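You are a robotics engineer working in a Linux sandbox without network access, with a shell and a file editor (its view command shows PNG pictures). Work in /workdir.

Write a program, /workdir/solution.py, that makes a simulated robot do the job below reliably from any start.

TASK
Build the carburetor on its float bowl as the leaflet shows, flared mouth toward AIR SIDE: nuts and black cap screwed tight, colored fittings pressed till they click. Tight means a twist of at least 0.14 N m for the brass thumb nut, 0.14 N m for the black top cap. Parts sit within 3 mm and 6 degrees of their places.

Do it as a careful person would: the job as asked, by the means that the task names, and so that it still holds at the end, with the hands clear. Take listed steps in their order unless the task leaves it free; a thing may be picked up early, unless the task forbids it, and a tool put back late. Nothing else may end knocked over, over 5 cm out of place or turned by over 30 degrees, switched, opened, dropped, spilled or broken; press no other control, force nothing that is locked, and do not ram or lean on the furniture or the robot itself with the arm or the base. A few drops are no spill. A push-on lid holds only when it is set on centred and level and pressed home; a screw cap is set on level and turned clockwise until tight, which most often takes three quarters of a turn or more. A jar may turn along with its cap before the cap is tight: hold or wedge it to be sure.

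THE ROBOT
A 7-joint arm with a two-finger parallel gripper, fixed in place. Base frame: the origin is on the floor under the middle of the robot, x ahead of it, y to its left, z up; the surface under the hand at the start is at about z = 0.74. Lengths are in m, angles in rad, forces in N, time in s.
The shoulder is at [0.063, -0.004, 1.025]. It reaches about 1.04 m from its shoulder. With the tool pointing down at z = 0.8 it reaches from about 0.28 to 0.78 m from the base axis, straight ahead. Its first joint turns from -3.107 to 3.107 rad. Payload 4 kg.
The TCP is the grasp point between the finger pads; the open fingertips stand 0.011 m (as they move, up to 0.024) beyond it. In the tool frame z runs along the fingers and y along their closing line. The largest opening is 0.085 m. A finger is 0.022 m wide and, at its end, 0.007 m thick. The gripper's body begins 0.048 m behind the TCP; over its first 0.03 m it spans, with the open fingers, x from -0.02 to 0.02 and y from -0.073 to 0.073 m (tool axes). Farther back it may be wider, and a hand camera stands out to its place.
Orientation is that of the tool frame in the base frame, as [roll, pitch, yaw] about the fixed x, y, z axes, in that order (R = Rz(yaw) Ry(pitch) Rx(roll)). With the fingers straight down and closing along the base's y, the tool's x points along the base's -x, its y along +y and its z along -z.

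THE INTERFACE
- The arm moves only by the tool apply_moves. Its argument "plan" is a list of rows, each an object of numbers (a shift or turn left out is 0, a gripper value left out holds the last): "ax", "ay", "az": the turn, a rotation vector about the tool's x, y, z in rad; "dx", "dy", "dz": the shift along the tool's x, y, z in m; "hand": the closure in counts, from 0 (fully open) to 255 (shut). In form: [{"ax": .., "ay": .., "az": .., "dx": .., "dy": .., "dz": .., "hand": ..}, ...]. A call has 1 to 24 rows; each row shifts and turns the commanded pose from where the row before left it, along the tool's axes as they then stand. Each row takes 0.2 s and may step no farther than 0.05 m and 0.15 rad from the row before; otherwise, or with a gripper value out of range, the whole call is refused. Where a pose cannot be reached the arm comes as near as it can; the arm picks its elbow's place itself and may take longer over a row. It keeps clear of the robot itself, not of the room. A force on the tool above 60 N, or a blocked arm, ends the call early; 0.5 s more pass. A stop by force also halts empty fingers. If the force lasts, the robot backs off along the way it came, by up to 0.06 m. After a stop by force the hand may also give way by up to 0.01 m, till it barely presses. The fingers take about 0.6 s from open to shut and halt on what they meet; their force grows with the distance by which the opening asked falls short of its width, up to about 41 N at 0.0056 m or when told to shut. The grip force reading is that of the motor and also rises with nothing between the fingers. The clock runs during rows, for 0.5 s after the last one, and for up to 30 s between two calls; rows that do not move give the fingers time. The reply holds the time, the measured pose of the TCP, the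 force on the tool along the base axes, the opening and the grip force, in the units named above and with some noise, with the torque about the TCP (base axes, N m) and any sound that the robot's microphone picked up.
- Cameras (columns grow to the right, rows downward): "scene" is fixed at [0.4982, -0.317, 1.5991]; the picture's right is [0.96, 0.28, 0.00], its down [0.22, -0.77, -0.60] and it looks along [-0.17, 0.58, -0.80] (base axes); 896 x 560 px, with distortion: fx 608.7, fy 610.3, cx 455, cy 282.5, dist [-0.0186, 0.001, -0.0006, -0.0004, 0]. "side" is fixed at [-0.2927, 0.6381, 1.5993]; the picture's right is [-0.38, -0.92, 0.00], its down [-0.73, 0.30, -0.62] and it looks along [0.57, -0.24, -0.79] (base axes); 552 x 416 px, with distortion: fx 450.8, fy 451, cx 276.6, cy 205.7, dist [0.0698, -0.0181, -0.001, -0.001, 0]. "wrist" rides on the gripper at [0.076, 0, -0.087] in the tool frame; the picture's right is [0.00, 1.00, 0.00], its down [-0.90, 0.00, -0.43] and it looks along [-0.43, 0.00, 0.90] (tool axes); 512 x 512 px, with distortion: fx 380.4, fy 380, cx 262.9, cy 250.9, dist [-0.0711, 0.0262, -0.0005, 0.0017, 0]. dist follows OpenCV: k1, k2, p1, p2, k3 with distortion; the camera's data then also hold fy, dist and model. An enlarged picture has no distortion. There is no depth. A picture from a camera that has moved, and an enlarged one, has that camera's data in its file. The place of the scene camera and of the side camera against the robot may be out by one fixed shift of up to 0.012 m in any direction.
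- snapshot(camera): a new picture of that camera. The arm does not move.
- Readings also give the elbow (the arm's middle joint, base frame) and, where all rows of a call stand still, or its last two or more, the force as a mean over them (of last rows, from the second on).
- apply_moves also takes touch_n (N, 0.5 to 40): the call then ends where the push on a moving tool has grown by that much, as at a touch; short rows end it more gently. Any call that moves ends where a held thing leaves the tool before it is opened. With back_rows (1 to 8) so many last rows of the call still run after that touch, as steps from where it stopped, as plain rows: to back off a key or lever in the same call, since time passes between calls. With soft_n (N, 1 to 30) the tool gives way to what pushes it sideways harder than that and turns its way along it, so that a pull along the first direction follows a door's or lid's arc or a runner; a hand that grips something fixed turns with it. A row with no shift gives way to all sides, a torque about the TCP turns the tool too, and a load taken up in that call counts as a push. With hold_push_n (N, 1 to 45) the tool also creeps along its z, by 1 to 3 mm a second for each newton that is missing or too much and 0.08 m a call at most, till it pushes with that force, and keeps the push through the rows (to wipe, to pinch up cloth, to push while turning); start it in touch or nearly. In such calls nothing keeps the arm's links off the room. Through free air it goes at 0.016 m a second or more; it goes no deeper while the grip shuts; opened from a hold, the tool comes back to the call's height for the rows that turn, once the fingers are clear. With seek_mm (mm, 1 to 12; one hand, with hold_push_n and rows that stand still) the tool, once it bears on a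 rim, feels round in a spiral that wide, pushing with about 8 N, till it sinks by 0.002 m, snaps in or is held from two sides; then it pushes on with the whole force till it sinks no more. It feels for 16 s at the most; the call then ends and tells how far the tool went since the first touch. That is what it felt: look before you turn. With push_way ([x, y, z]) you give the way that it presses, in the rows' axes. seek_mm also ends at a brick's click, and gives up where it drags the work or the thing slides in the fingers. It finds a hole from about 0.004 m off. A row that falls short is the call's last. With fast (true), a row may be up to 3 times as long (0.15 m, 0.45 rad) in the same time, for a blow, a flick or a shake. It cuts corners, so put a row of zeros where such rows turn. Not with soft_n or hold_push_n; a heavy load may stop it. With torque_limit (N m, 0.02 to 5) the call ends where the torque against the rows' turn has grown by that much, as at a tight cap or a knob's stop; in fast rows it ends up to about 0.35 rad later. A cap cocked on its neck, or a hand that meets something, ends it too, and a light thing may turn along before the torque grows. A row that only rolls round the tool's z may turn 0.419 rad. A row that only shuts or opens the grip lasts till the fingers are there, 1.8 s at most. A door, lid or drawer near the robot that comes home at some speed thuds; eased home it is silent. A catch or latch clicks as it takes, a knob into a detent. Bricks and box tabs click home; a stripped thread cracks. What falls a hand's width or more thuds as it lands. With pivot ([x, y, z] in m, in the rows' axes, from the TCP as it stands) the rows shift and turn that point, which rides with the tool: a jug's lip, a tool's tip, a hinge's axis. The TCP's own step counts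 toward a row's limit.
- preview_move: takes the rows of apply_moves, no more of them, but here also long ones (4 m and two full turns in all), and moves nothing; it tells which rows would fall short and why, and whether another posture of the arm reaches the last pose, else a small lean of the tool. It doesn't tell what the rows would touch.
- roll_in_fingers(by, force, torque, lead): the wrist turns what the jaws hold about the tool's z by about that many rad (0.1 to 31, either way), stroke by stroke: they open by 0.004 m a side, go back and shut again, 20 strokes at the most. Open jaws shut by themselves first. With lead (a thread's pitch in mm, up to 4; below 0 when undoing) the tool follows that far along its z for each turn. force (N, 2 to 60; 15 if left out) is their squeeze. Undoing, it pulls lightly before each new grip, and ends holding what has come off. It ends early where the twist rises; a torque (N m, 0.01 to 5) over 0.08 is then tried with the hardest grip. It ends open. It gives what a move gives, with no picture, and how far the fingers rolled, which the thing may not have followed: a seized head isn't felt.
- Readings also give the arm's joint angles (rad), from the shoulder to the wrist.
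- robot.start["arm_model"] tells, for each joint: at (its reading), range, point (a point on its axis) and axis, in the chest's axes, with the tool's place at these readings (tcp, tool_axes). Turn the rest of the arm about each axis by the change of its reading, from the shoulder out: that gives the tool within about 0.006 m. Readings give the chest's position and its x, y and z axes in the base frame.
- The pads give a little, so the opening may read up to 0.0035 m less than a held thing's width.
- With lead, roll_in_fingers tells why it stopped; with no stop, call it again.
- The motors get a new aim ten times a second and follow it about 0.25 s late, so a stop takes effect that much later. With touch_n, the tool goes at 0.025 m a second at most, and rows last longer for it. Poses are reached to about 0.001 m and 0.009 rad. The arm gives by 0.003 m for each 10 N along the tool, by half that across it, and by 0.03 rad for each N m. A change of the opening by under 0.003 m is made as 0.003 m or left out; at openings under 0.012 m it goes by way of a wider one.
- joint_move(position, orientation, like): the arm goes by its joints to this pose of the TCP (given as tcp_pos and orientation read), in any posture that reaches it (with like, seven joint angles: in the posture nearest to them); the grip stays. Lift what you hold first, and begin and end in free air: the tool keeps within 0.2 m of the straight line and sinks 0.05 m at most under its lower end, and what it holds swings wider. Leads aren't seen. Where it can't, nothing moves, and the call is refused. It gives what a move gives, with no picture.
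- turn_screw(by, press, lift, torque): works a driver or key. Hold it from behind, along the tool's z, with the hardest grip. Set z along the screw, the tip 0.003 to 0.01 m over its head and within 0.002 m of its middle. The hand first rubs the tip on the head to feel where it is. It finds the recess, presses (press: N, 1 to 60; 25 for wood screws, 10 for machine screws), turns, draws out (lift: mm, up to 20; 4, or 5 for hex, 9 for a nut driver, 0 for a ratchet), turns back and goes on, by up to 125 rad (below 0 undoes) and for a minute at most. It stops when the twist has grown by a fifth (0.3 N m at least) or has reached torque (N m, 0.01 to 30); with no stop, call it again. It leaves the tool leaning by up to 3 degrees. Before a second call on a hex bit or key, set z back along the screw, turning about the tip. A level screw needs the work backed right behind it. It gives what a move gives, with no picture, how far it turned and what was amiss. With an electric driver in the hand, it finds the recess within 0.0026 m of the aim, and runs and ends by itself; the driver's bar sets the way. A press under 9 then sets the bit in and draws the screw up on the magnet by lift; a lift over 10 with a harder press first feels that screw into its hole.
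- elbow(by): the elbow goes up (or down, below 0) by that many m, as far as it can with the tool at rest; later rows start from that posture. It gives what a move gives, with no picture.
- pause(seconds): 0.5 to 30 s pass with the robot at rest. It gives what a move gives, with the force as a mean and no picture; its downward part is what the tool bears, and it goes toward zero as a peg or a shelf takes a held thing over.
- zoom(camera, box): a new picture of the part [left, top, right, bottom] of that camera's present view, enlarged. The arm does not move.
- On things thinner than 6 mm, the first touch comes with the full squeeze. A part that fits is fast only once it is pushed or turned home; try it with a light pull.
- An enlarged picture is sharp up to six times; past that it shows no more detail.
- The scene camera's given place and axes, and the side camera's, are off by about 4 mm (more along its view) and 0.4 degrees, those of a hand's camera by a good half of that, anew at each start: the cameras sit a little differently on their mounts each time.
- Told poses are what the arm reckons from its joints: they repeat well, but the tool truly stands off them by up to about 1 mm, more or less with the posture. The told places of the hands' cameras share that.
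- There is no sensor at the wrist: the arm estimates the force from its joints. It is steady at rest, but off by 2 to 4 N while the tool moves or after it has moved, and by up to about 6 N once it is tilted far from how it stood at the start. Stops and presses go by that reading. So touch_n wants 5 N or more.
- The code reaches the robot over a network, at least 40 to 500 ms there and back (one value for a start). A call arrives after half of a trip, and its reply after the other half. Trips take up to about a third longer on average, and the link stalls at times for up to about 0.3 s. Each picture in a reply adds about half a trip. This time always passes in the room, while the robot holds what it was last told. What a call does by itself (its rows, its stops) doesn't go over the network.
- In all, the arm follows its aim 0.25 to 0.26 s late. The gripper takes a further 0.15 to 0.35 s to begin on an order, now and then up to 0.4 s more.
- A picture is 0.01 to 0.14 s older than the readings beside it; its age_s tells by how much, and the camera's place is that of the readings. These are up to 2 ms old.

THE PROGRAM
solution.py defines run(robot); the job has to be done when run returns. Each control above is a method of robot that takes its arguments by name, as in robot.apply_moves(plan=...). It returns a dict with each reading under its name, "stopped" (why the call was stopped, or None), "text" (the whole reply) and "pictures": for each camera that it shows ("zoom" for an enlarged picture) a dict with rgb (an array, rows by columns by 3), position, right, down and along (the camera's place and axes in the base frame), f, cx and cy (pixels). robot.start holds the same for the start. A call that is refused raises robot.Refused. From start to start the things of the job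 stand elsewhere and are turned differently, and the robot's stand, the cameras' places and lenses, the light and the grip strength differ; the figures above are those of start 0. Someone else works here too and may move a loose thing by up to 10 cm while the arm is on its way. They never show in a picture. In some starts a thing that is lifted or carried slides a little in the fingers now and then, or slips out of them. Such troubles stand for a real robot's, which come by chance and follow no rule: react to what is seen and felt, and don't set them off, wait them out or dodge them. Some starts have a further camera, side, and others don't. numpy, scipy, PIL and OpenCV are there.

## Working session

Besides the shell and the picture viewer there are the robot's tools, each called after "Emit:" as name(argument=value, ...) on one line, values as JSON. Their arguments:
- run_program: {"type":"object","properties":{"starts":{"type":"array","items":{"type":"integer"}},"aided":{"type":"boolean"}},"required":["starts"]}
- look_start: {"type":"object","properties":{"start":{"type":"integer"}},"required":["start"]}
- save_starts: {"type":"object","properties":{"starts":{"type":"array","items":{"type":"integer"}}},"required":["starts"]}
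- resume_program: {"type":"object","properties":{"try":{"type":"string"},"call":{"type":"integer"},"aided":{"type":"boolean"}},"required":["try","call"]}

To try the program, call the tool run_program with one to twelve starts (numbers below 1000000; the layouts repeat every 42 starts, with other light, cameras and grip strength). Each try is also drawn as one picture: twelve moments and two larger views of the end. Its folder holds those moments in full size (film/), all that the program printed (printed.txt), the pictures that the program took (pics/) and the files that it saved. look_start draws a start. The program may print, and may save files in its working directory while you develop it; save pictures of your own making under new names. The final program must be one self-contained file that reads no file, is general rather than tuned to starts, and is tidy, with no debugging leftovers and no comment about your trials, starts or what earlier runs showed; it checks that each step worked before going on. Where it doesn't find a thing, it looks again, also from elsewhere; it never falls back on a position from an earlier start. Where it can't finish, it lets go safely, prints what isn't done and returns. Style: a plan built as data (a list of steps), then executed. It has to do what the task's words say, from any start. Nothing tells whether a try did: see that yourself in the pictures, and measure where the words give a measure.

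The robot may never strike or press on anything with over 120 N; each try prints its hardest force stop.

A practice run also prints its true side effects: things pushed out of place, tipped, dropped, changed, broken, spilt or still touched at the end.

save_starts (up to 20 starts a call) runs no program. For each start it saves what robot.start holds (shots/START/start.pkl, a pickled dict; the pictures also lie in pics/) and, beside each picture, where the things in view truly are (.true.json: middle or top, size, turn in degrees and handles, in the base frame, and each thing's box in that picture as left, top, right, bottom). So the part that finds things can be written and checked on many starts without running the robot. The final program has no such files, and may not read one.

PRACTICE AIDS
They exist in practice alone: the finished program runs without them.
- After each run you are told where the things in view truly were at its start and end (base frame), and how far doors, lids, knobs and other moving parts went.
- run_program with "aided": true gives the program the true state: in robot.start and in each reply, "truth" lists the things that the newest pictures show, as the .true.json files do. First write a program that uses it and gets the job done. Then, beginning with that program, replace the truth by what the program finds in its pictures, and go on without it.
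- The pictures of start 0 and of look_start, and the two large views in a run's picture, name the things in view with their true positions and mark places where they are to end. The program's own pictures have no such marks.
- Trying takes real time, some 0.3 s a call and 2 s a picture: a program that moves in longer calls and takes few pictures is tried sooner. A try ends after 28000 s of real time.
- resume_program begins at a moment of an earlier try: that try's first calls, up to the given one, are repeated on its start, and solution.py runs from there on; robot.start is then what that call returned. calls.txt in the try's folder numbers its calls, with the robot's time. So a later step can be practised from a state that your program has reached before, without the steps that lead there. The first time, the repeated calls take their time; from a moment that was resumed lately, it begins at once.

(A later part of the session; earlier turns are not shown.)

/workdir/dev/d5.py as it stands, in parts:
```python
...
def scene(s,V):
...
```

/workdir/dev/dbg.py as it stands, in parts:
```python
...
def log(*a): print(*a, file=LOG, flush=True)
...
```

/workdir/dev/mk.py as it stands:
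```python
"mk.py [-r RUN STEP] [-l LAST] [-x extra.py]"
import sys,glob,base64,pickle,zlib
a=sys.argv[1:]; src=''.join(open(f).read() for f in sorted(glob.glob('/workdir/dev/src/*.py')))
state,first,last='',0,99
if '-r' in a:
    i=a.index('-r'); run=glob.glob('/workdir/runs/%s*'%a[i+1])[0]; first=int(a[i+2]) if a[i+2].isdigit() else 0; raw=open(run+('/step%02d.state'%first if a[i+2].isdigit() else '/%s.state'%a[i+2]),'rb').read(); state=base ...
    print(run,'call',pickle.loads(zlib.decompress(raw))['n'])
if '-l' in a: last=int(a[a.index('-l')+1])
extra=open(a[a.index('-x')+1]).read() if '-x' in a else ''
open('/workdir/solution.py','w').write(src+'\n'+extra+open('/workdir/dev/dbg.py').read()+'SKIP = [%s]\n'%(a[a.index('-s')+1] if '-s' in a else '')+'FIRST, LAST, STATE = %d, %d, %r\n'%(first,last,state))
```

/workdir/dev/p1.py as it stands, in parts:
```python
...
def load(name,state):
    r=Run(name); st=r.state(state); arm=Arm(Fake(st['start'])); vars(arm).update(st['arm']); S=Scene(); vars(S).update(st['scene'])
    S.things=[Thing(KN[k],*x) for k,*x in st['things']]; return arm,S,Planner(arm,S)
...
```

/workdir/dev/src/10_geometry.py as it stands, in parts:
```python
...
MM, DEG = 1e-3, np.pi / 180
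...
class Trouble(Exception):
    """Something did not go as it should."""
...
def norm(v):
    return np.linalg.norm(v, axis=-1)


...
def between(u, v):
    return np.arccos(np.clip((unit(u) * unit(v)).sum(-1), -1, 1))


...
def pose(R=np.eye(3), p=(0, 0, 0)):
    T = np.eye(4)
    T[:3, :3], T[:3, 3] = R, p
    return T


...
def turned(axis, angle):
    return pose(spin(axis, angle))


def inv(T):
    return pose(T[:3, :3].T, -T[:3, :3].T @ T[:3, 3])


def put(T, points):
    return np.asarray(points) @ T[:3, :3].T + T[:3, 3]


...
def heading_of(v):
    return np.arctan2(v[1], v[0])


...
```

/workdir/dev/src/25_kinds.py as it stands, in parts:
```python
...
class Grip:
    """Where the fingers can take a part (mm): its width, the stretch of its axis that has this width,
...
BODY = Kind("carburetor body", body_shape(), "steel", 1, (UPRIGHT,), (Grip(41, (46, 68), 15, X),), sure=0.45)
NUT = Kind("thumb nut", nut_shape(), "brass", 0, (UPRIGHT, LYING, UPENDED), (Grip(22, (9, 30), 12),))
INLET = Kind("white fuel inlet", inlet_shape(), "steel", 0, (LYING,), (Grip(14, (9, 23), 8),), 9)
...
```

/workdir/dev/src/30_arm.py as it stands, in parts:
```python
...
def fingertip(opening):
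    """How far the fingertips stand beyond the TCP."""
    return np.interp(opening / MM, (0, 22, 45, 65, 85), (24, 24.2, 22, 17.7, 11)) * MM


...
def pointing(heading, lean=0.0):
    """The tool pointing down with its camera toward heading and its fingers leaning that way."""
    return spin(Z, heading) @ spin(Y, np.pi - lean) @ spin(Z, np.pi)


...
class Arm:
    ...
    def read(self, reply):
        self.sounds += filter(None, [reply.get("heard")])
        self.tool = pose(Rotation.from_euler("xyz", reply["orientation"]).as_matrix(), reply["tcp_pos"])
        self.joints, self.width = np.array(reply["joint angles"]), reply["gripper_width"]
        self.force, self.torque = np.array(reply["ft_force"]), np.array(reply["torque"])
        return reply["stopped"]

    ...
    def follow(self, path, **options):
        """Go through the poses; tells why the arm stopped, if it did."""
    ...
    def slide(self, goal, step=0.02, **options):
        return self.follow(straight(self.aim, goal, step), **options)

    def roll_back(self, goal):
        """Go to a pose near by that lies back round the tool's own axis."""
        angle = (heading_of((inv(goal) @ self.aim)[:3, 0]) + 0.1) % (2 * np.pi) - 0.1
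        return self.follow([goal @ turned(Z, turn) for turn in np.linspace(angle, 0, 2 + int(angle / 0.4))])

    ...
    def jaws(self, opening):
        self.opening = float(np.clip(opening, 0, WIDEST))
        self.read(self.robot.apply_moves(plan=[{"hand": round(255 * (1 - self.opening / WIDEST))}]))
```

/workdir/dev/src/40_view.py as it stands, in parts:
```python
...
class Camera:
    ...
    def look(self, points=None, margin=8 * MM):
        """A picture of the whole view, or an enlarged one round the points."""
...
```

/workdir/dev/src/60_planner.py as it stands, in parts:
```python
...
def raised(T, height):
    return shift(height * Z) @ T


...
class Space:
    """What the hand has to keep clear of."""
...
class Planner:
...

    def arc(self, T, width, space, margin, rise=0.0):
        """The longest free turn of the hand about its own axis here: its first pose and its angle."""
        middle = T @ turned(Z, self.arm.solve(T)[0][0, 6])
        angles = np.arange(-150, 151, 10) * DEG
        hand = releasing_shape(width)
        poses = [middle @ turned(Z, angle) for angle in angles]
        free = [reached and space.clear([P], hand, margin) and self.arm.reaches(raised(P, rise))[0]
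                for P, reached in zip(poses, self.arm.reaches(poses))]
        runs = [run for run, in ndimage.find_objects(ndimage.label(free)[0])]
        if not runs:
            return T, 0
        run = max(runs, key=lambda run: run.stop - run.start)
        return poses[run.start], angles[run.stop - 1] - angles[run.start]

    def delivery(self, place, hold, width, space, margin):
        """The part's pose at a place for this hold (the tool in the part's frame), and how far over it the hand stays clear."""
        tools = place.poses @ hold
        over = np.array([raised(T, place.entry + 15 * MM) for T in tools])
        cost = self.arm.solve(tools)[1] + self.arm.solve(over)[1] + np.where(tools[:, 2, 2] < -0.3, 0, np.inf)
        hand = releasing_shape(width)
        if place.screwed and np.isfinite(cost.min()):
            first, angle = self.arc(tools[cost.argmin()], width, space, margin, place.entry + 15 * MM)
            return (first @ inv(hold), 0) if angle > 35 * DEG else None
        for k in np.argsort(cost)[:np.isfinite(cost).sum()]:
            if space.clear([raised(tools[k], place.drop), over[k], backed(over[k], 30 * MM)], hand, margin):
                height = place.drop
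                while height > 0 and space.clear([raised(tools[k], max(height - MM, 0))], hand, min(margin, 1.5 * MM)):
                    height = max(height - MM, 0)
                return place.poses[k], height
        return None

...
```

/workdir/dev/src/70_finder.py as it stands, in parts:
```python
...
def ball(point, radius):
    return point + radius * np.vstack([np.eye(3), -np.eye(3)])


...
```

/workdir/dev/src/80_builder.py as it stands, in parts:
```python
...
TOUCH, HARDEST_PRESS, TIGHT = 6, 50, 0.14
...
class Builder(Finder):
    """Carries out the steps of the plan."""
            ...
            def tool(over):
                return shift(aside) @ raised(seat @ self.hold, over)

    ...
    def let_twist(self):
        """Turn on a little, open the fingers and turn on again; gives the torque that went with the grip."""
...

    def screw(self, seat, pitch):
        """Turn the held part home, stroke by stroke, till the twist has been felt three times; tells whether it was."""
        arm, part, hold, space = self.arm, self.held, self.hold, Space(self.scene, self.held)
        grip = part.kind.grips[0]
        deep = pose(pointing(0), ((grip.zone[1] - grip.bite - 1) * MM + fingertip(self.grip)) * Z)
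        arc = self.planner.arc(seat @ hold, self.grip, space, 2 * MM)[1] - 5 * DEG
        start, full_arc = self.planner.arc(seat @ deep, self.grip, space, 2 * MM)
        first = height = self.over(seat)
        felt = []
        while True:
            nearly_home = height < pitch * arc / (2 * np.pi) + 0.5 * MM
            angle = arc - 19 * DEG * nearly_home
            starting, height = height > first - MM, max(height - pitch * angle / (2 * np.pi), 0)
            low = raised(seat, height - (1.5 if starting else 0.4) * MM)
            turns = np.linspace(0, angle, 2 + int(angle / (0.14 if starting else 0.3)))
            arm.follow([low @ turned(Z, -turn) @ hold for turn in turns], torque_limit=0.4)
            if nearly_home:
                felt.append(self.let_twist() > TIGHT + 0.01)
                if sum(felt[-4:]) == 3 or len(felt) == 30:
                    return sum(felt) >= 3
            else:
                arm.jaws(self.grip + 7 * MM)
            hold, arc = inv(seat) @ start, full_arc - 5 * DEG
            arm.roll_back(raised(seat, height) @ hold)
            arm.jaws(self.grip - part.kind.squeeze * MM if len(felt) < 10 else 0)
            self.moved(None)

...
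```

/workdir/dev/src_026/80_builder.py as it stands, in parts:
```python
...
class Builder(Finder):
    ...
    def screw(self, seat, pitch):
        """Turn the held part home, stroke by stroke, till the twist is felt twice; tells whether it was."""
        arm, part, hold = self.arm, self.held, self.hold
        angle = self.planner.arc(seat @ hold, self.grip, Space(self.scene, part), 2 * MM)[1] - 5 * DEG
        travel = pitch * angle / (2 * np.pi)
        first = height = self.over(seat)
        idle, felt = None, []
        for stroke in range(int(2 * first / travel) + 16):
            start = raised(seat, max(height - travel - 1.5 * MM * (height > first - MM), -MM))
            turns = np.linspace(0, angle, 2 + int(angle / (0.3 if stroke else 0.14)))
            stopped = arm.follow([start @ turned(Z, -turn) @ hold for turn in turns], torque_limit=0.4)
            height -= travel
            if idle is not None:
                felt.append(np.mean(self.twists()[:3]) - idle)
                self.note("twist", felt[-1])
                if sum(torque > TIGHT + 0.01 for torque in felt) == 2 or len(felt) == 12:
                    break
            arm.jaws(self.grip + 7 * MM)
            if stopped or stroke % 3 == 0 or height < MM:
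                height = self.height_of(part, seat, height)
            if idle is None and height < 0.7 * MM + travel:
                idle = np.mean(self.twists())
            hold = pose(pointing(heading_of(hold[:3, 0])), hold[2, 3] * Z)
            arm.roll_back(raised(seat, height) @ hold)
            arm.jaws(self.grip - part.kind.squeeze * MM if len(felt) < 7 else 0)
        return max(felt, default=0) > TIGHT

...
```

```bash
cd /workdir; python3 - <<'EOF'
import sys; sys.path.insert(0,'dev'); from sub import sub
sub('60_planner.py','''    def arc(self, T, width, space, margin, rise=0.0):
        """The longest free turn of the hand about its own axis here: its first pose and its angle."""''','''    def arcs(self, T, width, space, margin, rise=0.0):
        """The free turns of the hand about its own axis here that will do for screwing: the first pose and the angle of each."""''',
'''        if not runs:
            return T, 0
        run = max(runs, key=lambda run: run.stop - run.start)
        return poses[run.start], angles[run.stop - 1] - angles[run.start]
''','''        return [(poses[run.start], np.ptp(angles[run])) for run in runs if np.ptp(angles[run]) > 35 * DEG]
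''',
'''            first, angle = self.arc(tools[cost.argmin()], width, space, margin, place.entry + 15 * MM)
            return (first @ inv(hold), 0) if angle > 35 * DEG else None
''','''            arcs = self.arcs(tools[cost.argmin()], width, space, margin, place.entry + 15 * MM)
            return (max(arcs, key=lambda arc: round(arc[1], 2))[0] @ inv(hold), 0) if arcs else None
''')
sub('80_builder.py','''    def screw(self, seat, pitch):''','''    def arc_here(self, T):
        """The free turn of the hand at this place that begins nearest to how it is turned now: its first pose and its angle."""
        space = Space(self.scene, self.held)
        for margin in (2 * MM, 0.5 * MM):
            for first, angle in self.planner.arcs(T, self.grip, space, margin):
                if between(first[:3, 0], self.arm.aim[:3, 0]) < 25 * DEG:
                    return first, angle - 5 * DEG
        raise Trouble(f"there is no room to turn the {self.held.kind.name}")

    def screw(self, seat, pitch):''',
'''        arm, part, hold, space = self.arm, self.held, self.hold, Space(self.scene, self.held)
''','''        arm, part, hold = self.arm, self.held, self.hold
''',
'''        arc = self.planner.arc(seat @ hold, self.grip, space, 2 * MM)[1] - 5 * DEG
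        start, full_arc = self.planner.arc(seat @ deep, self.grip, space, 2 * MM)
''','''        start, full_arc = self.arc_here(seat @ deep)
        arc = full_arc - between(start[:3, 0], arm.aim[:3, 0])
''',
"hold, arc = inv(seat) @ start, full_arc - 5 * DEG","hold, arc = inv(seat) @ start, full_arc")
EOF
cat > dev/exp/nut6.py <<'EOF'
def nutz(b, part, seat, tag=''):
    v = b.camera.look(put(seat, ball(.02 * Z, .03)))
    t = [t for t in TAP.truth if t['name'].split()[-1] == part.kind.name.split()[-1] and norm(np.array(t['centre'][:2]) - seat[:2, 3]) < .01]
    log('# nut', tag, [(x['foot_top_z'][0], x['yaw'], x['tilt']) for x in t], 'hand', (v.tool - seat)[:3, 3] / MM, 'yaw %.1f' % (heading_of(v.tool[:3, 0]) / DEG))

def experiment(self):
    arm = self.arm
    part = [t for t in self.scene.things if t.kind is NUT and not t.loose][0]
    seat = part.pose; self.grip = 22 * MM; space = Space(self.scene, part)
    grip = part.kind.grips[0]
    deep = pose(pointing(0), ((grip.zone[1] - grip.bite - 1) * MM + fingertip(self.grip)) * Z)
    arcs = self.planner.arcs(seat @ deep, self.grip, space, 2 * MM)
    start, arc = min(arcs, key=lambda a: between((a[0] @ turned(Z, a[1] / 2))[:3, 0], arm.aim[:3, 0]))
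    log('arc', arc / DEG)
    arm.slide(raised(arm.aim, -43 * MM), 5 * MM); nutz(self, part, seat, 'first')
    for k in range(10):
        arm.roll_back(start); arm.jaws(self.grip - 8 * MM if k < 5 else 0)
        turns = np.linspace(0, arc - 24 * DEG, 2 + int((arc - 24 * DEG) / .3))
        arm.follow([start @ turned(Z, t) for t in turns], torque_limit=.4)
        self.let_twist(); nutz(self, part, seat, k)
    for torque in (0.15, 0.2, 0.3, 0.5):
        arm.roll_back(start); arm.slide(start @ turned(Z, arc / 2)); 
        r = self.robot.roll_in_fingers(by=0.3, force=30, lead=1.0, torque=torque); arm.read(r); arm.aim = arm.tool
        log('roll', torque, r['text'].split('time:')[0][:400], r['text'].split('chest axes')[1][50:400].replace('\n', ' | '))
        nutz(self, part, seat, torque)
EOF
python3 dev/mk.py -r 032_start42 5 -x dev/exp/nut6.py
```

```text
/workdir/runs/032_start42 call 511
```

Emit:
resume_program(try="032_start42", call=511, aided=true)

```text
start 42: the program ran to its end; ended at 1119 s after 128 calls; force stops 1, the hardest at 67 N; side effects: none; picture: runs/034_start42/film.png
truly, at the start (base frame, m): black float middle [0.199, 0.536, 0.752], turned -26.0 degrees; black float middle [0.05, 0.708, 0.752], turned -46.0 degrees; green bowl gasket middle [0.071, 0.537, 0.755], turned -45.0 degrees; carburetor body middle [0.216, 0.371, 0.779], turned -81.0 degrees; throttle slide middle [0.566, 0.161, 0.769], turned 58.0 degrees; brass jet needle middle [0.553, 0.298, 0.778], turned -45.0 degrees; slide spring middle [0.381, 0.256, 0.752], turned 115.0 degrees; brass thumb nut middle [0.269, 0.567, 0.751], turned 107.0 degrees; brass thumb nut middle [0.181, 0.668, 0.751], turned -107.0 degrees; black top cap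 middle [0.617, 0.038, 0.758], turned -176.0 degrees; red cable boot middle [0.482, 0.135, 0.748], turned -155.0 degrees; blue choke plunger middle [0.341, 0.217, 0.748], turned -100.0 degrees; yellow vent cap middle [0.636, 0.212, 0.773], turned -45.0 degrees; white fuel inlet middle [0.679, 0.17, 0.779], turned -45.0 degrees
truly, at the end (base frame, m): green bowl gasket middle [0.434, 0.413, 0.794], turned -45.0 degrees; carburetor body middle [0.434, 0.412, 0.834], turned -45.0 degrees; throttle slide middle [0.566, 0.161, 0.769], turned 58.0 degrees; brass jet needle middle [0.553, 0.298, 0.778], turned -45.0 degrees; slide spring middle [0.381, 0.256, 0.752], turned 115.0 degrees; brass thumb nut middle [0.269, 0.567, 0.751], turned 107.0 degrees; brass thumb nut middle [0.39, 0.459, 0.815], turned -90.0 degrees; black top cap middle [0.617, 0.038, 0.758], turned -176.0 degrees; red cable boot middle [0.482, 0.135, 0.748], turned -155.0 degrees; blue choke plunger middle [0.341, 0.217, 0.748], turned -100.0 degrees; yellow vent cap middle [0.636, 0.212, 0.773], turned -45.0 degrees; white fuel inlet middle [0.679, 0.17, 0.779], turned -45.0 degrees; carburetor leaflet middle [0.437, 0.718, 0.873], turned -44.0 degrees; tip-up leaflet middle [0.761, 0.401, 0.873], turned 135.0 degrees
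```

```bash
cd /workdir; grep -E "^# nut|^# twist|^roll|^arc|Trace|Error|stopped|roll_" runs/034_start42/log.txt | cut -c1-500
```

```text
arc 90.0
# nut first [(0.8, -109.0, 0)] hand [ 0.6  2.6 43.9] yaw -135.9
  516 apply {'torque_limit': 0.4, 'n': 5} z=100.1 F=[ 0.6 -1.2  0.5] tz=-0.200 w=22.1 g=30 stopped in row 3: the torque grew by the amount asked 
# twist 0.24 [18. 38. 77. 16. 25. 20.]
# nut 0 [(0.8, -104.0, 0)] hand [-2.2  3.9 42.9] yaw -117.7
  527 apply {'torque_limit': 0.4, 'n': 5} z=98.2 F=[1.7 2.  1.8] tz=-0.220 w=22.1 g=28 stopped in row 4: the torque grew by the amount asked 
# twist 0.16 [ 95. 113. 154. 117. 118.  79.]
# nut 1 [(0.8, -102.0, 0)] hand [-1.4  5.6 39.9] yaw -121.1
  538 apply {'torque_limit': 0.4, 'n': 5} z=97.6 F=[1.9 6.  1.6] tz=-0.180 w=21.6 g=28 stopped in row 3: the torque grew by the amount asked 
# twist 0.04 [118. 122. 149. 112. 131. 134.]
# nut 2 [(0.8, -102.0, 0)] hand [-2.3  2.6 39.5] yaw -110.2
  549 apply {'torque_limit': 0.4, 'n': 5} z=98.8 F=[ 2.6  3.9 -0.4] tz=-0.130 w=21.6 g=28 stopped in row 3: the torque grew by the amount asked 
# twist 0.19 [106. 160. 150. 106. 111. 141.]
# nut 3 [(0.8, -101.0, 0)] hand [-3.5 -1.7 40.5] yaw -105.8
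  560 apply {'torque_limit': 0.4, 'n': 5} z=99.8 F=[1.8 3.8 1.7] tz=-0.220 w=21.6 g=30 stopped in row 3: the torque grew by the amount asked 
# twist 0.24 [100. 146. 113.  85.  92. 110.]
# nut 4 [(0.8, -98.0, 0)] hand [-4.4 -1.7 42.2] yaw -107.3
  571 apply {'torque_limit': 0.4, 'n': 5} z=98.5 F=[3.  2.  0.3] tz=-0.360 w=22.1 g=36 stopped in row 3: the torque grew by the amount asked 
# twist 0.57 [134. 160. 183. 108. 104.  94.]
# nut 5 [(0.8, -92.0, 0)] hand [-3.9  0.2 40.7] yaw -109.7
  582 apply {'torque_limit': 0.4, 'n': 5} z=98.7 F=[0.2 3.1 1.5] tz=-0.410 w=21.6 g=36 stopped in row 3: the torque grew by the amount asked 
# twist 0.52 [130. 182. 178. 107. 112. 115.]
# nut 6 [(0.8, -87.0, 0)] hand [-3.2  0.7 40.9] yaw -108.7
  593 apply {'torque_limit': 0.4, 'n': 5} z=98.7 F=[ 2.2 -0.4  0.6] tz=-0.160 w=21.1 g=36 stopped in row 3: the torque grew by the amount asked 
# twist 0.50 [150. 152. 193. 106. 112. 126.]
# nut 7 [(0.8, -89.0, 0)] hand [-3.  -1.8 40.1] yaw -105.5
  604 apply {'torque_limit': 0.4, 'n': 5} z=100.0 F=[2.5 7.9 0.7] tz=-0.100 w=21.6 g=36 stopped in row 3: the torque grew by the amount asked 
# twist 0.48 [121. 178. 132.  88.  98. 100.]
# nut 8 [(0.8, -88.0, 0)] hand [-4.2 -1.5 42.4] yaw -107.8
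  615 apply {'torque_limit': 0.4, 'n': 5} z=98.7 F=[ 3.3  5.7 -1. ] tz=-0.280 w=21.6 g=36 stopped in row 3: the torque grew by the amount asked 
# twist 0.58 [122. 188. 190.  96. 109. 120.]
# nut 9 [(0.8, -85.0, 0)] hand [-3.3 -0.9 41. ] yaw -107.0
  626 roll_ {'by': 0.3, 'force': 30, 'lead': 1.0, 'torque': 0.15} z=143.0 F=[0.5 1.  3.2] tz=-0.260 w=85.6 g=1 TOUCH {'fingers rolled': 0.017, 'strokes': 1}
roll 0.15  0.0, 1.0]] | stopped: the force on the tool changed by as much as was asked; the commanded pose is now the measured one | fingers rolled: 0.017 | strokes: 1
# nut 0.15 [(0.8, -83.0, 0)] hand [-2.7 -4.9 84.7] yaw -133.8
  628 apply {'n': 15} z=138.9 F=[-1.1  0.2  1.9] tz=-0.170 w=85.6 g=0 stopped in row 2: the force on the tool passed its limit at 67 N (the readings are from after the stop) {'stops so far': '1, the hardest at 67 N'}
  630 roll_ {'by': 0.3, 'force': 30, 'lead': 1.0, 'torque': 0.2} z=98.5 F=[ 0.1 -1.3 -0.2] tz=-0.100 w=32.9 g=0 the twist at the wrist rose to the torque asked for {'stops so far': '1, the hardest at 67 N', 'fingers rolled': 0.035, 'strokes': 2}
roll 0.2  0]] | stops so far: 1, the hardest at 67 N | fingers rolled: 0.035 | strokes: 2 | stopped: the twist at the wrist rose to the torque asked for
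# nut 0.2 [(0.8, -89.0, 0)] hand [ 0.5  0.3 40. ] yaw 127.1
  634 roll_ {'by': 0.3, 'force': 30, 'lead': 1.0, 'torque': 0.3} z=99.7 F=[ 1.9 -1.2  0.6] tz=-0.140 w=32.9 g=0 the twist at the wrist rose to the torque asked for {'stops so far': '1, the hardest at 67 N', 'fingers rolled': 0.017, 'strokes': 2}
roll 0.3  0]] | stops so far: 1, the hardest at 67 N | fingers rolled: 0.017 | strokes: 2 | stopped: the twist at the wrist rose to the torque asked for
# nut 0.3 [(0.8, -89.0, 0)] hand [-0.   0.8 41.1] yaw 123.0
  638 roll_ {'by': 0.3, 'force': 30, 'lead': 1.0, 'torque': 0.5} z=100.1 F=[ 4.6 -1.3 -0.8] tz=-0.210 w=32.9 g=0  {'stops so far': '1, the hardest at 67 N', 'fingers rolled': 0.297, 'strokes': 1}
roll 0.5  0]] | stops so far: 1, the hardest at 67 N | fingers rolled: 0.297 | strokes: 1
# nut 0.5 [(0.8, -90.0, 0)] hand [ 0.7  0.  41.7] yaw 122.0
cpu 1 calls 639 wall 640 {'apply_moves': array([109., 489.,   0.]), 'zoom': array([15., 17., 15.]), 'roll_in_fingers': array([  4., 134.,   0.])}
```

```bash
cd /workdir; head -12 runs/034_start42/log.txt | cut -c1-260; cat > /tmp/q.py <<'EOF'
import sys,glob,os; exec(open('/workdir/dev/p1.py').read().split("if __name__")[0])
for s in ('line235','step05'):
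    arm,S,P=load('032_start42',s); print(heading_of(arm.aim[:3,0])/DEG, heading_of(arm.tool[:3,0])/DEG, arm.joints, arm.tool[:3,3])
EOF
python3 /tmp/q.py; sed -n '505,515p' runs/032_start42/calls.txt | cut -c1-200;  sed -n '505,520p' runs/034_start42/calls.txt | cut -c1-200
```

```text
arc 90.0
  512 apply {'n': 9} z=102.6 F=[0.8 0.7 1.5] tz=-0.060 w=28.8 g=0  
# nut first [(0.8, -109.0, 0)] hand [ 0.6  2.6 43.9] yaw -135.9
  514 apply {'n': 15} z=100.2 F=[ 1.6 -2.1  0.7] tz=-0.160 w=31.2 g=0  {'out of reach, approached as far as the arm can': 'row 4 (row 4: joint 7 at its end (1 is at the shoulder); short by 0.0 m and 0.297 rad)'}
  515 apply {'n': 1, 'hand': 213} z=100.4 F=[ 1.7 -1.1  0.6] tz=-0.240 w=22.1 g=32  
  516 apply {'torque_limit': 0.4, 'n': 5} z=100.1 F=[ 0.6 -1.2  0.5] tz=-0.200 w=22.1 g=30 stopped in row 3: the torque grew by the amount asked 
  517 apply {'n': 1} z=100.0 F=[2.1 0.6 0.1] tz=0.180 w=22.1 g=30  
  518 apply {'n': 1} z=99.8 F=[2.9 3.9 2.7] tz=0.380 w=22.1 g=31  
  519 apply {'n': 1} z=99.7 F=[5.5 6.  1.7] tz=0.770 w=21.6 g=31  
  520 apply {'n': 1, 'hand': 168} z=99.8 F=[-2.1  0.5 -2.1] tz=-0.070 w=28.3 g=0  
  521 apply {'n': 1} z=101.0 F=[1.2 6.4 0.3] tz=0.160 w=28.3 g=0  
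  522 apply {'n': 1} z=101.1 F=[ 0.8  9.3 -1. ] tz=0.250 w=28.3 g=0  
-176.01555870110187 -175.66885998711038 [ 0.94  0.76 -0.02  1.36  0.03  1.    2.25] [0.39 0.46 0.85]
99.50570031756935 99.50570031756935 [ 0.78  0.76 -0.31  1.3   0.23  1.11  0.63] [0.39 0.46 0.88]
505 922.9 s apply_moves
506 923.7 s apply_moves
507 924.5 s apply_moves
508 925.4 s apply_moves
509 926.2 s apply_moves
510 928.1 s apply_moves
511 928.2 s zoom
512 930.6 s joint_move
513 931.6 s joint_move
514 931.7 s zoom
515 941.1 s joint_move
505 922.9 s apply_moves
506 923.7 s apply_moves
507 924.5 s apply_moves
508 925.4 s apply_moves
509 926.2 s apply_moves
510 928.1 s apply_moves
511 924.1 s zoom
512 926.7 s apply_moves
513 926.9 s zoom
514 929.8 s apply_moves
515 931.0 s apply_moves
516 932.5 s apply_moves
517 933.3 s apply_moves
518 934.1 s apply_moves
519 935.1 s apply_moves
520 936.7 s apply_moves
```

```bash
cd /workdir; cat > dev/exp/nut6.py <<'EOF'
def nutz(b, part, seat, tag=''):
    v = b.camera.look(put(seat, ball(.02 * Z, .03)))
    t = [t for t in TAP.truth if t['name'].split()[-1] == part.kind.name.split()[-1] and norm(np.array(t['centre'][:2]) - seat[:2, 3]) < .01]
    log('# nut', tag, [(x['foot_top_z'][0], x['yaw'], x['tilt']) for x in t], 'hand', (v.tool - seat)[:3, 3] / MM, 'yaw %.1f' % (heading_of(v.tool[:3, 0]) / DEG))

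def experiment(self):
    arm, part, seat = self.arm, self.held, self.seat_
    arm.slide(raised(seat @ self.hold, -2 * MM), 1.5 * MM, touch_n=TOUCH)
    lt = Builder.let_twist
    def let_twist(self):
        r = lt(self); nutz(self, part, seat); return r
    Builder.let_twist = let_twist
    grip = part.kind.grips[0]
    deep = pose(pointing(0), ((grip.zone[1] - grip.bite - 1) * MM + fingertip(self.grip)) * Z)
    start, arc = self.arc_here(seat @ deep)
    log('screw', self.screw(seat, MM))
    for k in range(10):
        arm.roll_back(start); arm.jaws(self.grip - 8 * MM if k < 5 else 0)
        turns = np.linspace(0, arc - 19 * DEG, 2 + int((arc - 19 * DEG) / .3))
        arm.follow([start @ turned(Z, t) for t in turns], torque_limit=.4)
        self.let_twist()
    for torque in (0.15, 0.2, 0.3, 0.5):
        arm.roll_back(start); arm.slide(start @ turned(Z, arc / 2)); 
        r = self.robot.roll_in_fingers(by=0.3, force=30, lead=1.0, torque=torque); arm.read(r); arm.aim = arm.tool
        log('roll', torque, r['text'].split('chest axes')[1][50:400].replace('\n', ' | '))
        nutz(self, part, seat, torque)
EOF
python3 dev/mk.py -r 032_start42 line235 -x dev/exp/nut6.py
```

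```text
/workdir/runs/032_start42 call 235
```

Emit:
resume_program(try="032_start42", call=235, aided=true)

```text
start 42: the program ran to its end; ended at 992 s after 306 calls; force stops 0; side effects: none; picture: runs/035_start42/film.png
truly, at the start (base frame, m): black float middle [0.199, 0.536, 0.752], turned -26.0 degrees; black float middle [0.05, 0.708, 0.752], turned -46.0 degrees; green bowl gasket middle [0.071, 0.537, 0.755], turned -45.0 degrees; carburetor body middle [0.216, 0.371, 0.779], turned -81.0 degrees; throttle slide middle [0.566, 0.161, 0.769], turned 58.0 degrees; brass jet needle middle [0.553, 0.298, 0.778], turned -45.0 degrees; slide spring middle [0.381, 0.256, 0.752], turned 115.0 degrees; brass thumb nut middle [0.269, 0.567, 0.751], turned 107.0 degrees; brass thumb nut middle [0.181, 0.668, 0.751], turned -107.0 degrees; black top cap middle [0.617, 0.038, 0.758], turned -176.0 degrees; red cable boot middle [0.482, 0.135, 0.748], turned -155.0 degrees; blue choke plunger middle [0.341, 0.217, 0.748], turned -100.0 degrees; yellow vent cap middle [0.636, 0.212, 0.773], turned -45.0 degrees; white fuel inlet middle [0.679, 0.17, 0.779], turned -45.0 degrees
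truly, at the end (base frame, m): black float middle [0.423, 0.425, 0.776], turned -46.0 degrees; black float middle [0.446, 0.402, 0.776], turned -45.0 degrees; green bowl gasket middle [0.434, 0.413, 0.794], turned -45.0 degrees; carburetor body middle [0.434, 0.412, 0.834], turned -45.0 degrees; throttle slide middle [0.566, 0.161, 0.769], turned 58.0 degrees; brass jet needle middle [0.553, 0.298, 0.778], turned -45.0 degrees; slide spring middle [0.381, 0.256, 0.752], turned 115.0 degrees; brass thumb nut middle [0.269, 0.567, 0.751], turned 107.0 degrees; brass thumb nut middle [0.39, 0.459, 0.815], turned -93.0 degrees; black top cap middle [0.617, 0.038, 0.758], turned -176.0 degrees; red cable boot middle [0.482, 0.135, 0.748], turned -155.0 degrees; blue choke plunger middle [0.341, 0.217, 0.748], turned -100.0 degrees; yellow vent cap middle [0.636, 0.212, 0.773], turned -45.0 degrees; white fuel inlet middle [0.679, 0.17, 0.779], turned -45.0 degrees; carburetor leaflet middle [0.437, 0.718, 0.873], turned -44.0 degrees; tip-up leaflet middle [0.761, 0.401, 0.873], turned 135.0 degrees
```

```bash
cd /workdir; grep -E "^# nut|^# twist|^roll|^screw|Trace|Error|stopped" runs/035_start42/log.txt | cut -c1-200
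```

```text
  236 apply {'touch_n': 6, 'n': 13} z=105.5 F=[ 3.5 -0.3  0.9] tz=-0.150 w=21.6 g=28 stopped in row 10: TOUCH 
# twist 0.04 [ -8.  -4.   1. -11.  -7.  -5.]
# nut  [(0.8, -89.0, 0)] hand [-1.3 -0.3 41.9] yaw 98.8
# twist 0.11 [ -8.  -8.  -4. -19. -15. -18.]
# nut  [(0.8, -90.0, 0)] hand [ 0.1  0.2 41.1] yaw 99.0
# twist 0.14 [ -1.  -9. -10. -22. -20. -21.]
# nut  [(0.8, -90.0, 0)] hand [ 0.3 -0.6 41.7] yaw 98.9
# twist 0.27 [ -4.  -5.   4. -23. -31. -32.]
# nut  [(0.8, -90.0, 0)] hand [-0.3 -1.  39.8] yaw 98.5
# twist 0.15 [  6.  -8.  -3. -18. -18. -15.]
# nut  [(0.8, -90.0, 0)] hand [ 0.9  0.1 41.4] yaw 98.7
# twist 0.02 [-8.  5.  2. -4.  1. -4.]
# nut  [(0.8, -90.0, 0)] hand [-0.3 -0.5 40.6] yaw 98.9
# twist 0.19 [  0. -13.   4. -16. -21. -28.]
# nut  [(0.8, -90.0, 0)] hand [ 0.4 -0.4 40.7] yaw 98.7
screw True
# twist 0.10 [  3.   1.   2.  -8.  -6. -10.]
# nut  [(0.8, -91.0, 0)] hand [-0.3 -0.1 41. ] yaw 98.8
# twist -0.09 [-39. -14.  -8.  -8. -12. -15.]
# nut  [(0.8, -91.0, 0)] hand [ 0.5 -0.5 40.9] yaw 98.8
  440 apply {'torque_limit': 0.4, 'n': 5} z=100.1 F=[2.2 0.6 0.6] tz=-0.260 w=21.6 g=30 stopped in row 4: the torque grew by the amount asked 
# twist 0.20 [ 13.  -5.  -7. -14. -24. -22.]
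# nut  [(0.8, -91.0, 0)] hand [-0.9  1.6 41.9] yaw 144.8
# twist 0.03 [ 1. -6.  0. -4. -2. -7.]
# nut  [(0.8, -92.0, 0)] hand [ 0.  -0.8 41.2] yaw 98.4
# twist 0.18 [  4.   2.   0. -15. -16. -18.]
# nut  [(0.8, -92.0, 0)] hand [ 0.4 -0.1 40.7] yaw 99.0
  473 apply {'torque_limit': 0.4, 'n': 5} z=99.8 F=[ 1.2 -1.7  1.4] tz=-0.180 w=21.6 g=36 stopped in row 4: the torque grew by the amount asked 
# twist 0.13 [12.  7.  5. -4. -6. -5.]
# nut  [(0.8, -92.0, 0)] hand [-1.1  1.3 41.6] yaw 145.1
# twist 0.18 [ 13.   1.  11. -11. -11.  -6.]
# nut  [(0.8, -92.0, 0)] hand [-0.3 -0.8 40.9] yaw 99.0
  495 apply {'torque_limit': 0.4, 'n': 5} z=99.7 F=[ 3.8 -0.5  1.6] tz=-0.220 w=21.6 g=35 stopped in row 4: the torque grew by the amount asked 
# twist 0.25 [ 17.  14.   3. -14. -12. -15.]
# nut  [(0.8, -92.0, 0)] hand [-1.6  1.  41.3] yaw 148.4
# twist 0.19 [ 12.   2.  -2. -13. -17. -15.]
# nut  [(0.8, -92.0, 0)] hand [ 0.6 -0.1 40.9] yaw 98.9
  517 apply {'torque_limit': 0.4, 'n': 5} z=99.6 F=[1.9 0.2 1. ] tz=-0.270 w=21.6 g=36 stopped in row 5: the torque grew by the amount asked 
# twist 0.19 [  8.   5.  -3. -15. -17. -15.]
# nut  [(0.8, -92.0, 0)] hand [ 0.2  0.4 41.2] yaw 102.3
roll 0.15 0]] | fingers rolled: 0.297 | strokes: 2
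# nut 0.15 [(0.8, -93.0, 0)] hand [ 0.6  0.  41.2] yaw 123.3
roll 0.2 0]] | fingers rolled: 0.297 | strokes: 2
# nut 0.2 [(0.8, -93.0, 0)] hand [ 1.2 -0.2 41.3] yaw 124.5
roll 0.3 0]] | fingers rolled: 0.297 | strokes: 2
# nut 0.3 [(0.8, -93.0, 0)] hand [ 0.5  0.4 41.3] yaw 124.7
roll 0.5 0]] | fingers rolled: 0.297 | strokes: 1
# nut 0.5 [(0.8, -93.0, 0)] hand [ 0.7  0.4 41.3] yaw 124.2
```

```bash
cd /workdir; f=$(grep -l "yaw lag" runs/*/log.txt); echo $f; for x in $f; do grep -E "yaw lag|# pull|# nut" $x | cut -c1-90; done | head -60; python3 - <<'EOF'
import json,glob
f=sorted(glob.glob('/workdir/shots/*/pics/*wrist*.true.json'))[0]
d=json.load(open(f)); d=d if isinstance(d,list) else d.get('things',d)
print([t for t in d if 'nut' in t['name']][:1] or d[:1])
EOF
```

```text
runs/019_start0/log.txt
# nut (1.0, 0.0) [(0.8, -78.0, 0)] hand [-1.5  0.4 43.8] yaw 154.1
# yaw lag 0.34 [-25. -13.  15.] 2.227
# yaw lag 0.44 [-12. -12.  14.] 2.22
# yaw lag 0.65 [  4. -19.  30.] 2.215
# yaw lag 0.63 [ 14. -18.  31.] 2.208
# yaw lag 0.73 [  7. -19.  31.] 2.201
# yaw lag 0.26 [29. -8. 31.] 2.187
# yaw lag 0.42 [-2.  0. 22.] 2.182
# yaw lag 0.63 [ 28. -10.  33.] 2.178
# yaw lag 0.73 [30. -8. 33.] 2.171
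# yaw lag 0.43 [-17.  -1.  28.] 2.159
# yaw lag 0.63 [ 5. -3. 27.] 2.155
# yaw lag 0.44 [ 3. -8. 32.] 2.145
# yaw lag 0.60 [12. -7. 26.] 2.14
# yaw lag 0.81 [ 8. -7. 32.] 2.135
# yaw lag 0.62 [ 28. -19.  27.] 2.124
# yaw lag 0.84 [-5. -8. 29.] 2.121
# yaw lag 0.65 [  5. -10.  34.] 2.11
# yaw lag 0.81 [-22.  -5.  35.] 2.105
# yaw lag 0.62 [-24.  -6.  30.] 2.094
# yaw lag 0.83 [-40. -10.  33.] 2.091
# yaw lag 0.64 [-33.  -7.  39.] 2.08
# yaw lag 0.74 [-44.   2.  28.] 2.091
# yaw lag 0.50 [-9.  2. 35.] 2.08
# yaw lag 0.71 [-10.   3.  37.] 2.075
# nut (0.96, -0.56) [(0.8, -79.0, 0)] hand [-0.3 -0.  38.7] yaw 172.9
# free yaw lag 0.45 [-16. -21.   7.] 2.238
# free yaw lag 0.44 [ -4. -20.   9.] 2.229
# free yaw lag 0.42 [ -7. -18.   4.] 2.222
# free yaw lag 0.41 [-12. -13.  14.] 2.215
# free yaw lag 0.45 [ -4. -10.   7.] 2.208
# free yaw lag 0.43 [-23.  -5.   1.] 2.199
# free yaw lag 0.42 [-10.  -5.  11.] 2.192
# free yaw lag 0.40 [-17.  -9.  12.] 2.185
# free yaw lag 0.44 [ -6. -22.  12.] 2.176
# free yaw lag 0.43 [-20. -28.   5.] 2.169
# free yaw lag 0.40 [-25. -30.   6.] 2.162
# free yaw lag 0.38 [-29. -32.   4.] 2.154
# pull [ 0.3  3.8 -4.7]
# pull [  0.3   3.5 -10.3]
# pull [  0.4   3.6 -14.5]
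# pull [  1.1   4.4 -18. ]
# pull [  1.8   5.5 -20.8]
# pull [  0.7   3.5 -22. ]
# pull [ -0.2   3.  -22.4]
# pull [  0.9   5.  -20.7]
# pull [ -1.5   4.1 -23.1]
# pull [ -1.4   3.6 -21.2]
[{'name': 'brass thumb nut', 'centre': [0.269, 0.567, 0.751], 'size': [0.022, 0.022, 0.03], 'yaw': 107.0, 'tilt': 90, 'foot_top_z': [0.74, 0.762], 'box': [518, 69, 531, 93]}]
```

```bash
cd /workdir; python3 - <<'EOF'
import sys; sys.path.insert(0,'dev'); from sub import sub
sub('25_kinds.py','(Grip(22, (9, 30), 12),))','(Grip(22, (9, 30), 12),), squeeze=22)')
EOF
for d in runs/03[12]_*; do echo -n "$(basename $d): "; grep -E "'hand': 213" $d/log.txt | sed -E 's/.* g=([0-9]+).*/\1/' | sort -n | awk '{a[NR]=$1} END{printf "%s  ", a[int(NR/2)]}'; done; echo; cat dev/src/10_geometry.py
```

```text
031_start23: 36  031_start24: 31  031_start25: 30  031_start28: 42  031_start29: 39  031_start46: 24  031_start55: 36  031_start56: 36  031_start60:   031_start61: 41  031_start63: 33  031_start64: 32  032_start28: 42  032_start29: 39  032_start42: 28  032_start43: 32  032_start44: 38  032_start45: 32  032_start46: 24  032_start47: 25  032_start48: 37  032_start50: 37  032_start60: 37  032_start65: 27  
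"""Builds the carburetor on its float bowl, step by step as the leaflet shows.

The parts are found by colour and outline in the hand camera's pictures and
measured by fitting their edges. Each is gripped, stood upright if need be,
measured again in the fingers, and then set in, pressed or screwed home.
Shapes are given in mm; everything else is in m, rad and N.
"""
from contextlib import contextmanager, suppress
from copy import copy
from dataclasses import dataclass, replace
from functools import cache, cached_property, partial
from itertools import chain, islice, product

import cv2
import numpy as np
from scipy import ndimage
from scipy.spatial import ConvexHull, cKDTree
from scipy.spatial.transform import Rotation

MM, DEG = 1e-3, np.pi / 180
X, Y, Z = np.eye(3)


class Trouble(Exception):
    """Something did not go as it should."""


# ---------------------------------------------------------------- geometry

def norm(v):
    return np.linalg.norm(v, axis=-1)


def unit(v):
    return np.asarray(v, float) / (norm(v)[..., None] + 1e-12)


def wrap(angle):
    return (angle + np.pi) % (2 * np.pi) - np.pi


def between(u, v):
    return np.arccos(np.clip((unit(u) * unit(v)).sum(-1), -1, 1))


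def spin(axis, angle):
    return Rotation.from_rotvec(np.asarray(angle, float)[..., None] * axis).as_matrix()


def pose(R=np.eye(3), p=(0, 0, 0)):
    T = np.eye(4)
    T[:3, :3], T[:3, 3] = R, p
    return T


def shift(p):
    return pose(p=p)


def turned(axis, angle):
    return pose(spin(axis, angle))


def inv(T):
    return pose(T[:3, :3].T, -T[:3, :3].T @ T[:3, 3])


def put(T, points):
    return np.asarray(points) @ T[:3, :3].T + T[:3, 3]


def about(point, axis, angle):
    """The turn about an axis through a point."""
    return shift(point) @ turned(axis, angle) @ shift(-point)


def twist(x):
    """The pose of a shift x[:3] and a rotation vector x[3:]."""
    return pose(Rotation.from_rotvec(x[3:]).as_matrix(), x[:3])


def untwist(T):
    return np.r_[T[:3, 3], Rotation.from_matrix(T[:3, :3]).as_rotvec()]


def level(heading):
    return np.array([np.cos(heading), np.sin(heading), 0])


def heading_of(v):
    return np.arctan2(v[1], v[0])


def circle(axis, count):
    """Unit vectors all round an axis."""
    a = unit(np.cross(axis, X if abs(axis[0]) < 0.8 else Y))
    angles = (np.arange(count)[:, None] + 0.5) * 2 * np.pi / count
    return a * np.cos(angles) + np.cross(axis, a) * np.sin(angles)


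def grid(*axes):
    return np.stack(np.meshgrid(*axes, indexing="ij"), -1).reshape(-1, len(axes))


class Shape:
    """A thing as coloured cones, blocks and thin plates, with its sharp edges.

    bore: the radius and the height of an opening down its axis, through which one can look in.
    """

    def __init__(self, bore=None):
        self.cones, self.blocks, self.plates, self.spots, self.ways, self.bore = [], [], [], [], [], bore

    def ring(self, centre, radius, axis=Z):
        out = circle(axis, 12 + 2 * round(radius))
        self.spots.append((centre + radius * out) * MM)
        self.ways.append(np.cross(axis, out))
        return self

    def line(self, *corners):
        for a, b in zip(np.array(corners, float), np.array(corners[1:], float)):
            count = 2 + round(norm(b - a) / 5)
            self.spots.append((a + (b - a) * (np.arange(count)[:, None] + 1) / (count + 1)) * MM)
            self.ways.append(np.tile(unit(b - a), (count, 1)))
        return self

    def frame(self, x, y, z):
        return self.line((x, y, z), (-x, y, z), (-x, -y, z), (x, -y, z), (x, y, z))

    def cone(self, colour, a, b, ra, rb, outlined=True):
        self.cones.append((np.array(a) * MM, np.array(b) * MM, ra * MM, rb * MM, colour, outlined))
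        return self

    def block(self, colour, a, b):
        self.blocks.append((np.minimum(a, b) * MM, np.maximum(a, b) * MM, colour))
        return self

    def plate(self, colour, *corners):
        self.plates.append((np.array(corners) * MM, colour))
        return self

    def lathe(self, colour, *profile, at=(0, 0), outlined=True):
        """A turned piece from (radius, height) pairs, bottom first."""
        for (ra, za), (rb, zb) in zip(profile, profile[1:]):
            if zb > za:
                self.cone(colour, (*at, za), (*at, zb), ra, rb, outlined and zb - za > 2.5)
        return self

    def rings(self, *profile, at=(0, 0)):
        for radius, z in profile:
            self.ring((*at, z), radius)
        return self

    def edges(self, eye):
        """Points and directions of the edges and outlines as seen from eye."""
        spots, ways = list(self.spots), list(self.ways)
        for a, b, ra, rb, _, outlined in self.cones:
            length, axis = norm(b - a), unit(b - a)
            height = (eye - a) @ axis
            out = eye - a - height * axis
            cos = (ra + (rb - ra) * height / length) / (norm(out) + 1e-9)
            if not outlined or abs(cos) > 0.9:
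                continue
            count = 3 + round(length / (2.5 * MM))
            along = (np.arange(count)[:, None] + 1) / (count + 1)
            for side in (-1, 1):
                w = cos * unit(out) + side * np.sqrt(1 - cos ** 2) * np.cross(axis, unit(out))
                p, q = a + ra * w, b + rb * w
                spots.append(p + (q - p) * along)
                ways.append(np.tile(unit(q - p), (count, 1)))
        spots, ways = np.vstack(spots), np.vstack(ways)
        shown = ~self.hides(spots, eye)
        return spots[shown], ways[shown]

    def hides(self, points, eye, skin=0.15 * MM):
        """Which of the points this shape hides from eye."""
        ray, hit = eye - points, np.zeros(len(points), bool)
        with np.errstate(all="ignore"):
            for low, high, _ in self.blocks:
                t0, t1 = (low + skin - points) / ray, (high - skin - points) / ray
                hit |= np.maximum(np.minimum(t0, t1).max(1), 0) < np.minimum(np.maximum(t0, t1).min(1), 1)
            for corners, _ in self.plates:
                sides = np.roll(corners, -1, 0) - corners
                normal = np.cross(*sides[:2])
                t = (corners[0] - points) @ normal / (ray @ normal)
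                inside = np.cross(sides, (points + t[:, None] * ray)[:, None] - corners) @ normal > 0
                hit |= (t > 0.002) & (t < 1) & inside.all(1)
            for a, b, ra, rb, _, _ in self.cones:
                length, axis = norm(b - a), unit(b - a)
                height, rise = (points - a) @ axis, ray @ axis
                out, away = points - a - height[:, None] * axis, ray - rise[:, None] * axis
                t0, t1 = -height / rise, (length - height) / rise
                first, last = np.maximum(np.minimum(t0, t1), 0), np.minimum(np.maximum(t0, t1), 1)
                nearest = np.clip(-(out * away).sum(1) / (away * away).sum(1), first, last)
                for t in (first, last, nearest):
                    radius = ra + (rb - ra) * (height + t * rise) / length
                    hit |= (last - first > 1e-4) & (norm(out + t[:, None] * away) < radius - skin)
            if self.bore:
                radius, top = np.array(self.bore) * MM
                rim = points + ray * (top - points[:, 2:]) / ray[:, 2:]
                hit = np.where(norm(points[:, :2]) < radius, (points[:, 2] < top - skin) & (norm(rim[:, :2]) > radius + skin), hit)
        return hit

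    @cached_property
    def solids(self):
        """The corners and the colour of each convex piece."""
        pieces = [(grid(*zip(low, high)), colour) for low, high, colour in self.blocks] + self.plates
        for a, b, ra, rb, colour, _ in self.cones:
            out = circle(unit(b - a), 16)
            pieces.append((np.vstack([a + ra * out, b + rb * out]), colour))
        return pieces

    @cached_property
    def corners(self):
        return np.vstack([corners for corners, _ in self.solids])

    @cached_property
    def colours(self):
        return list(dict.fromkeys(colour for _, colour in self.solids))

    @cached_property
    def pieces(self):
        """For each piece that shows: its rows in corners, and the number of its colour."""
        ends = np.cumsum([len(corners) for corners, _ in self.solids])
        return [(slice(end - len(corners), end), 1 + self.colours.index(colour))
                for end, (corners, colour) in zip(ends, self.solids) if colour != "air"]

    @cached_property
    def middle(self):
        return (self.corners.min(0) + self.corners.max(0)) / 2

    @cached_property
    def top(self):
        return self.corners[:, 2].max()

    @cached_property
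    def reach(self):
        return norm(self.corners - self.middle).max()

    @cached_property
    def skin(self):
        """Points all over the surface."""
        gap, points = 4 * MM, []
        for low, high, _ in self.blocks:
            inside = grid(*(np.linspace(a, b, 2 + int((b - a) / gap)) for a, b in zip(low, high)))
            points.append(inside[((inside == low) | (inside == high)).any(1)])
        for corners, _ in self.plates:
            a, b, c, d = corners[[0, 1, 2, -1]]
            u, v = grid(*(np.linspace(0, 1, 2 + int(norm(side) / (1.5 * gap))) for side in (b - a, d - a))).T[..., None]
            points.append((a + u * (b - a)) * (1 - v) + (d + u * (c - d)) * v)
        for a, b, ra, rb, _, _ in self.cones:
            out = circle(unit(b - a), 8 + int(7 * max(ra, rb) / gap))
            points += [a + (b - a) * t + (ra + (rb - ra) * t) * out
                       for t in np.linspace(0, 1, 2 + int(norm(b - a) / gap))]
            points += [end + r * t * out for end, r in ((a, ra), (b, rb)) for t in np.arange(0, 1, gap / r)]
        return np.vstack(points)
```

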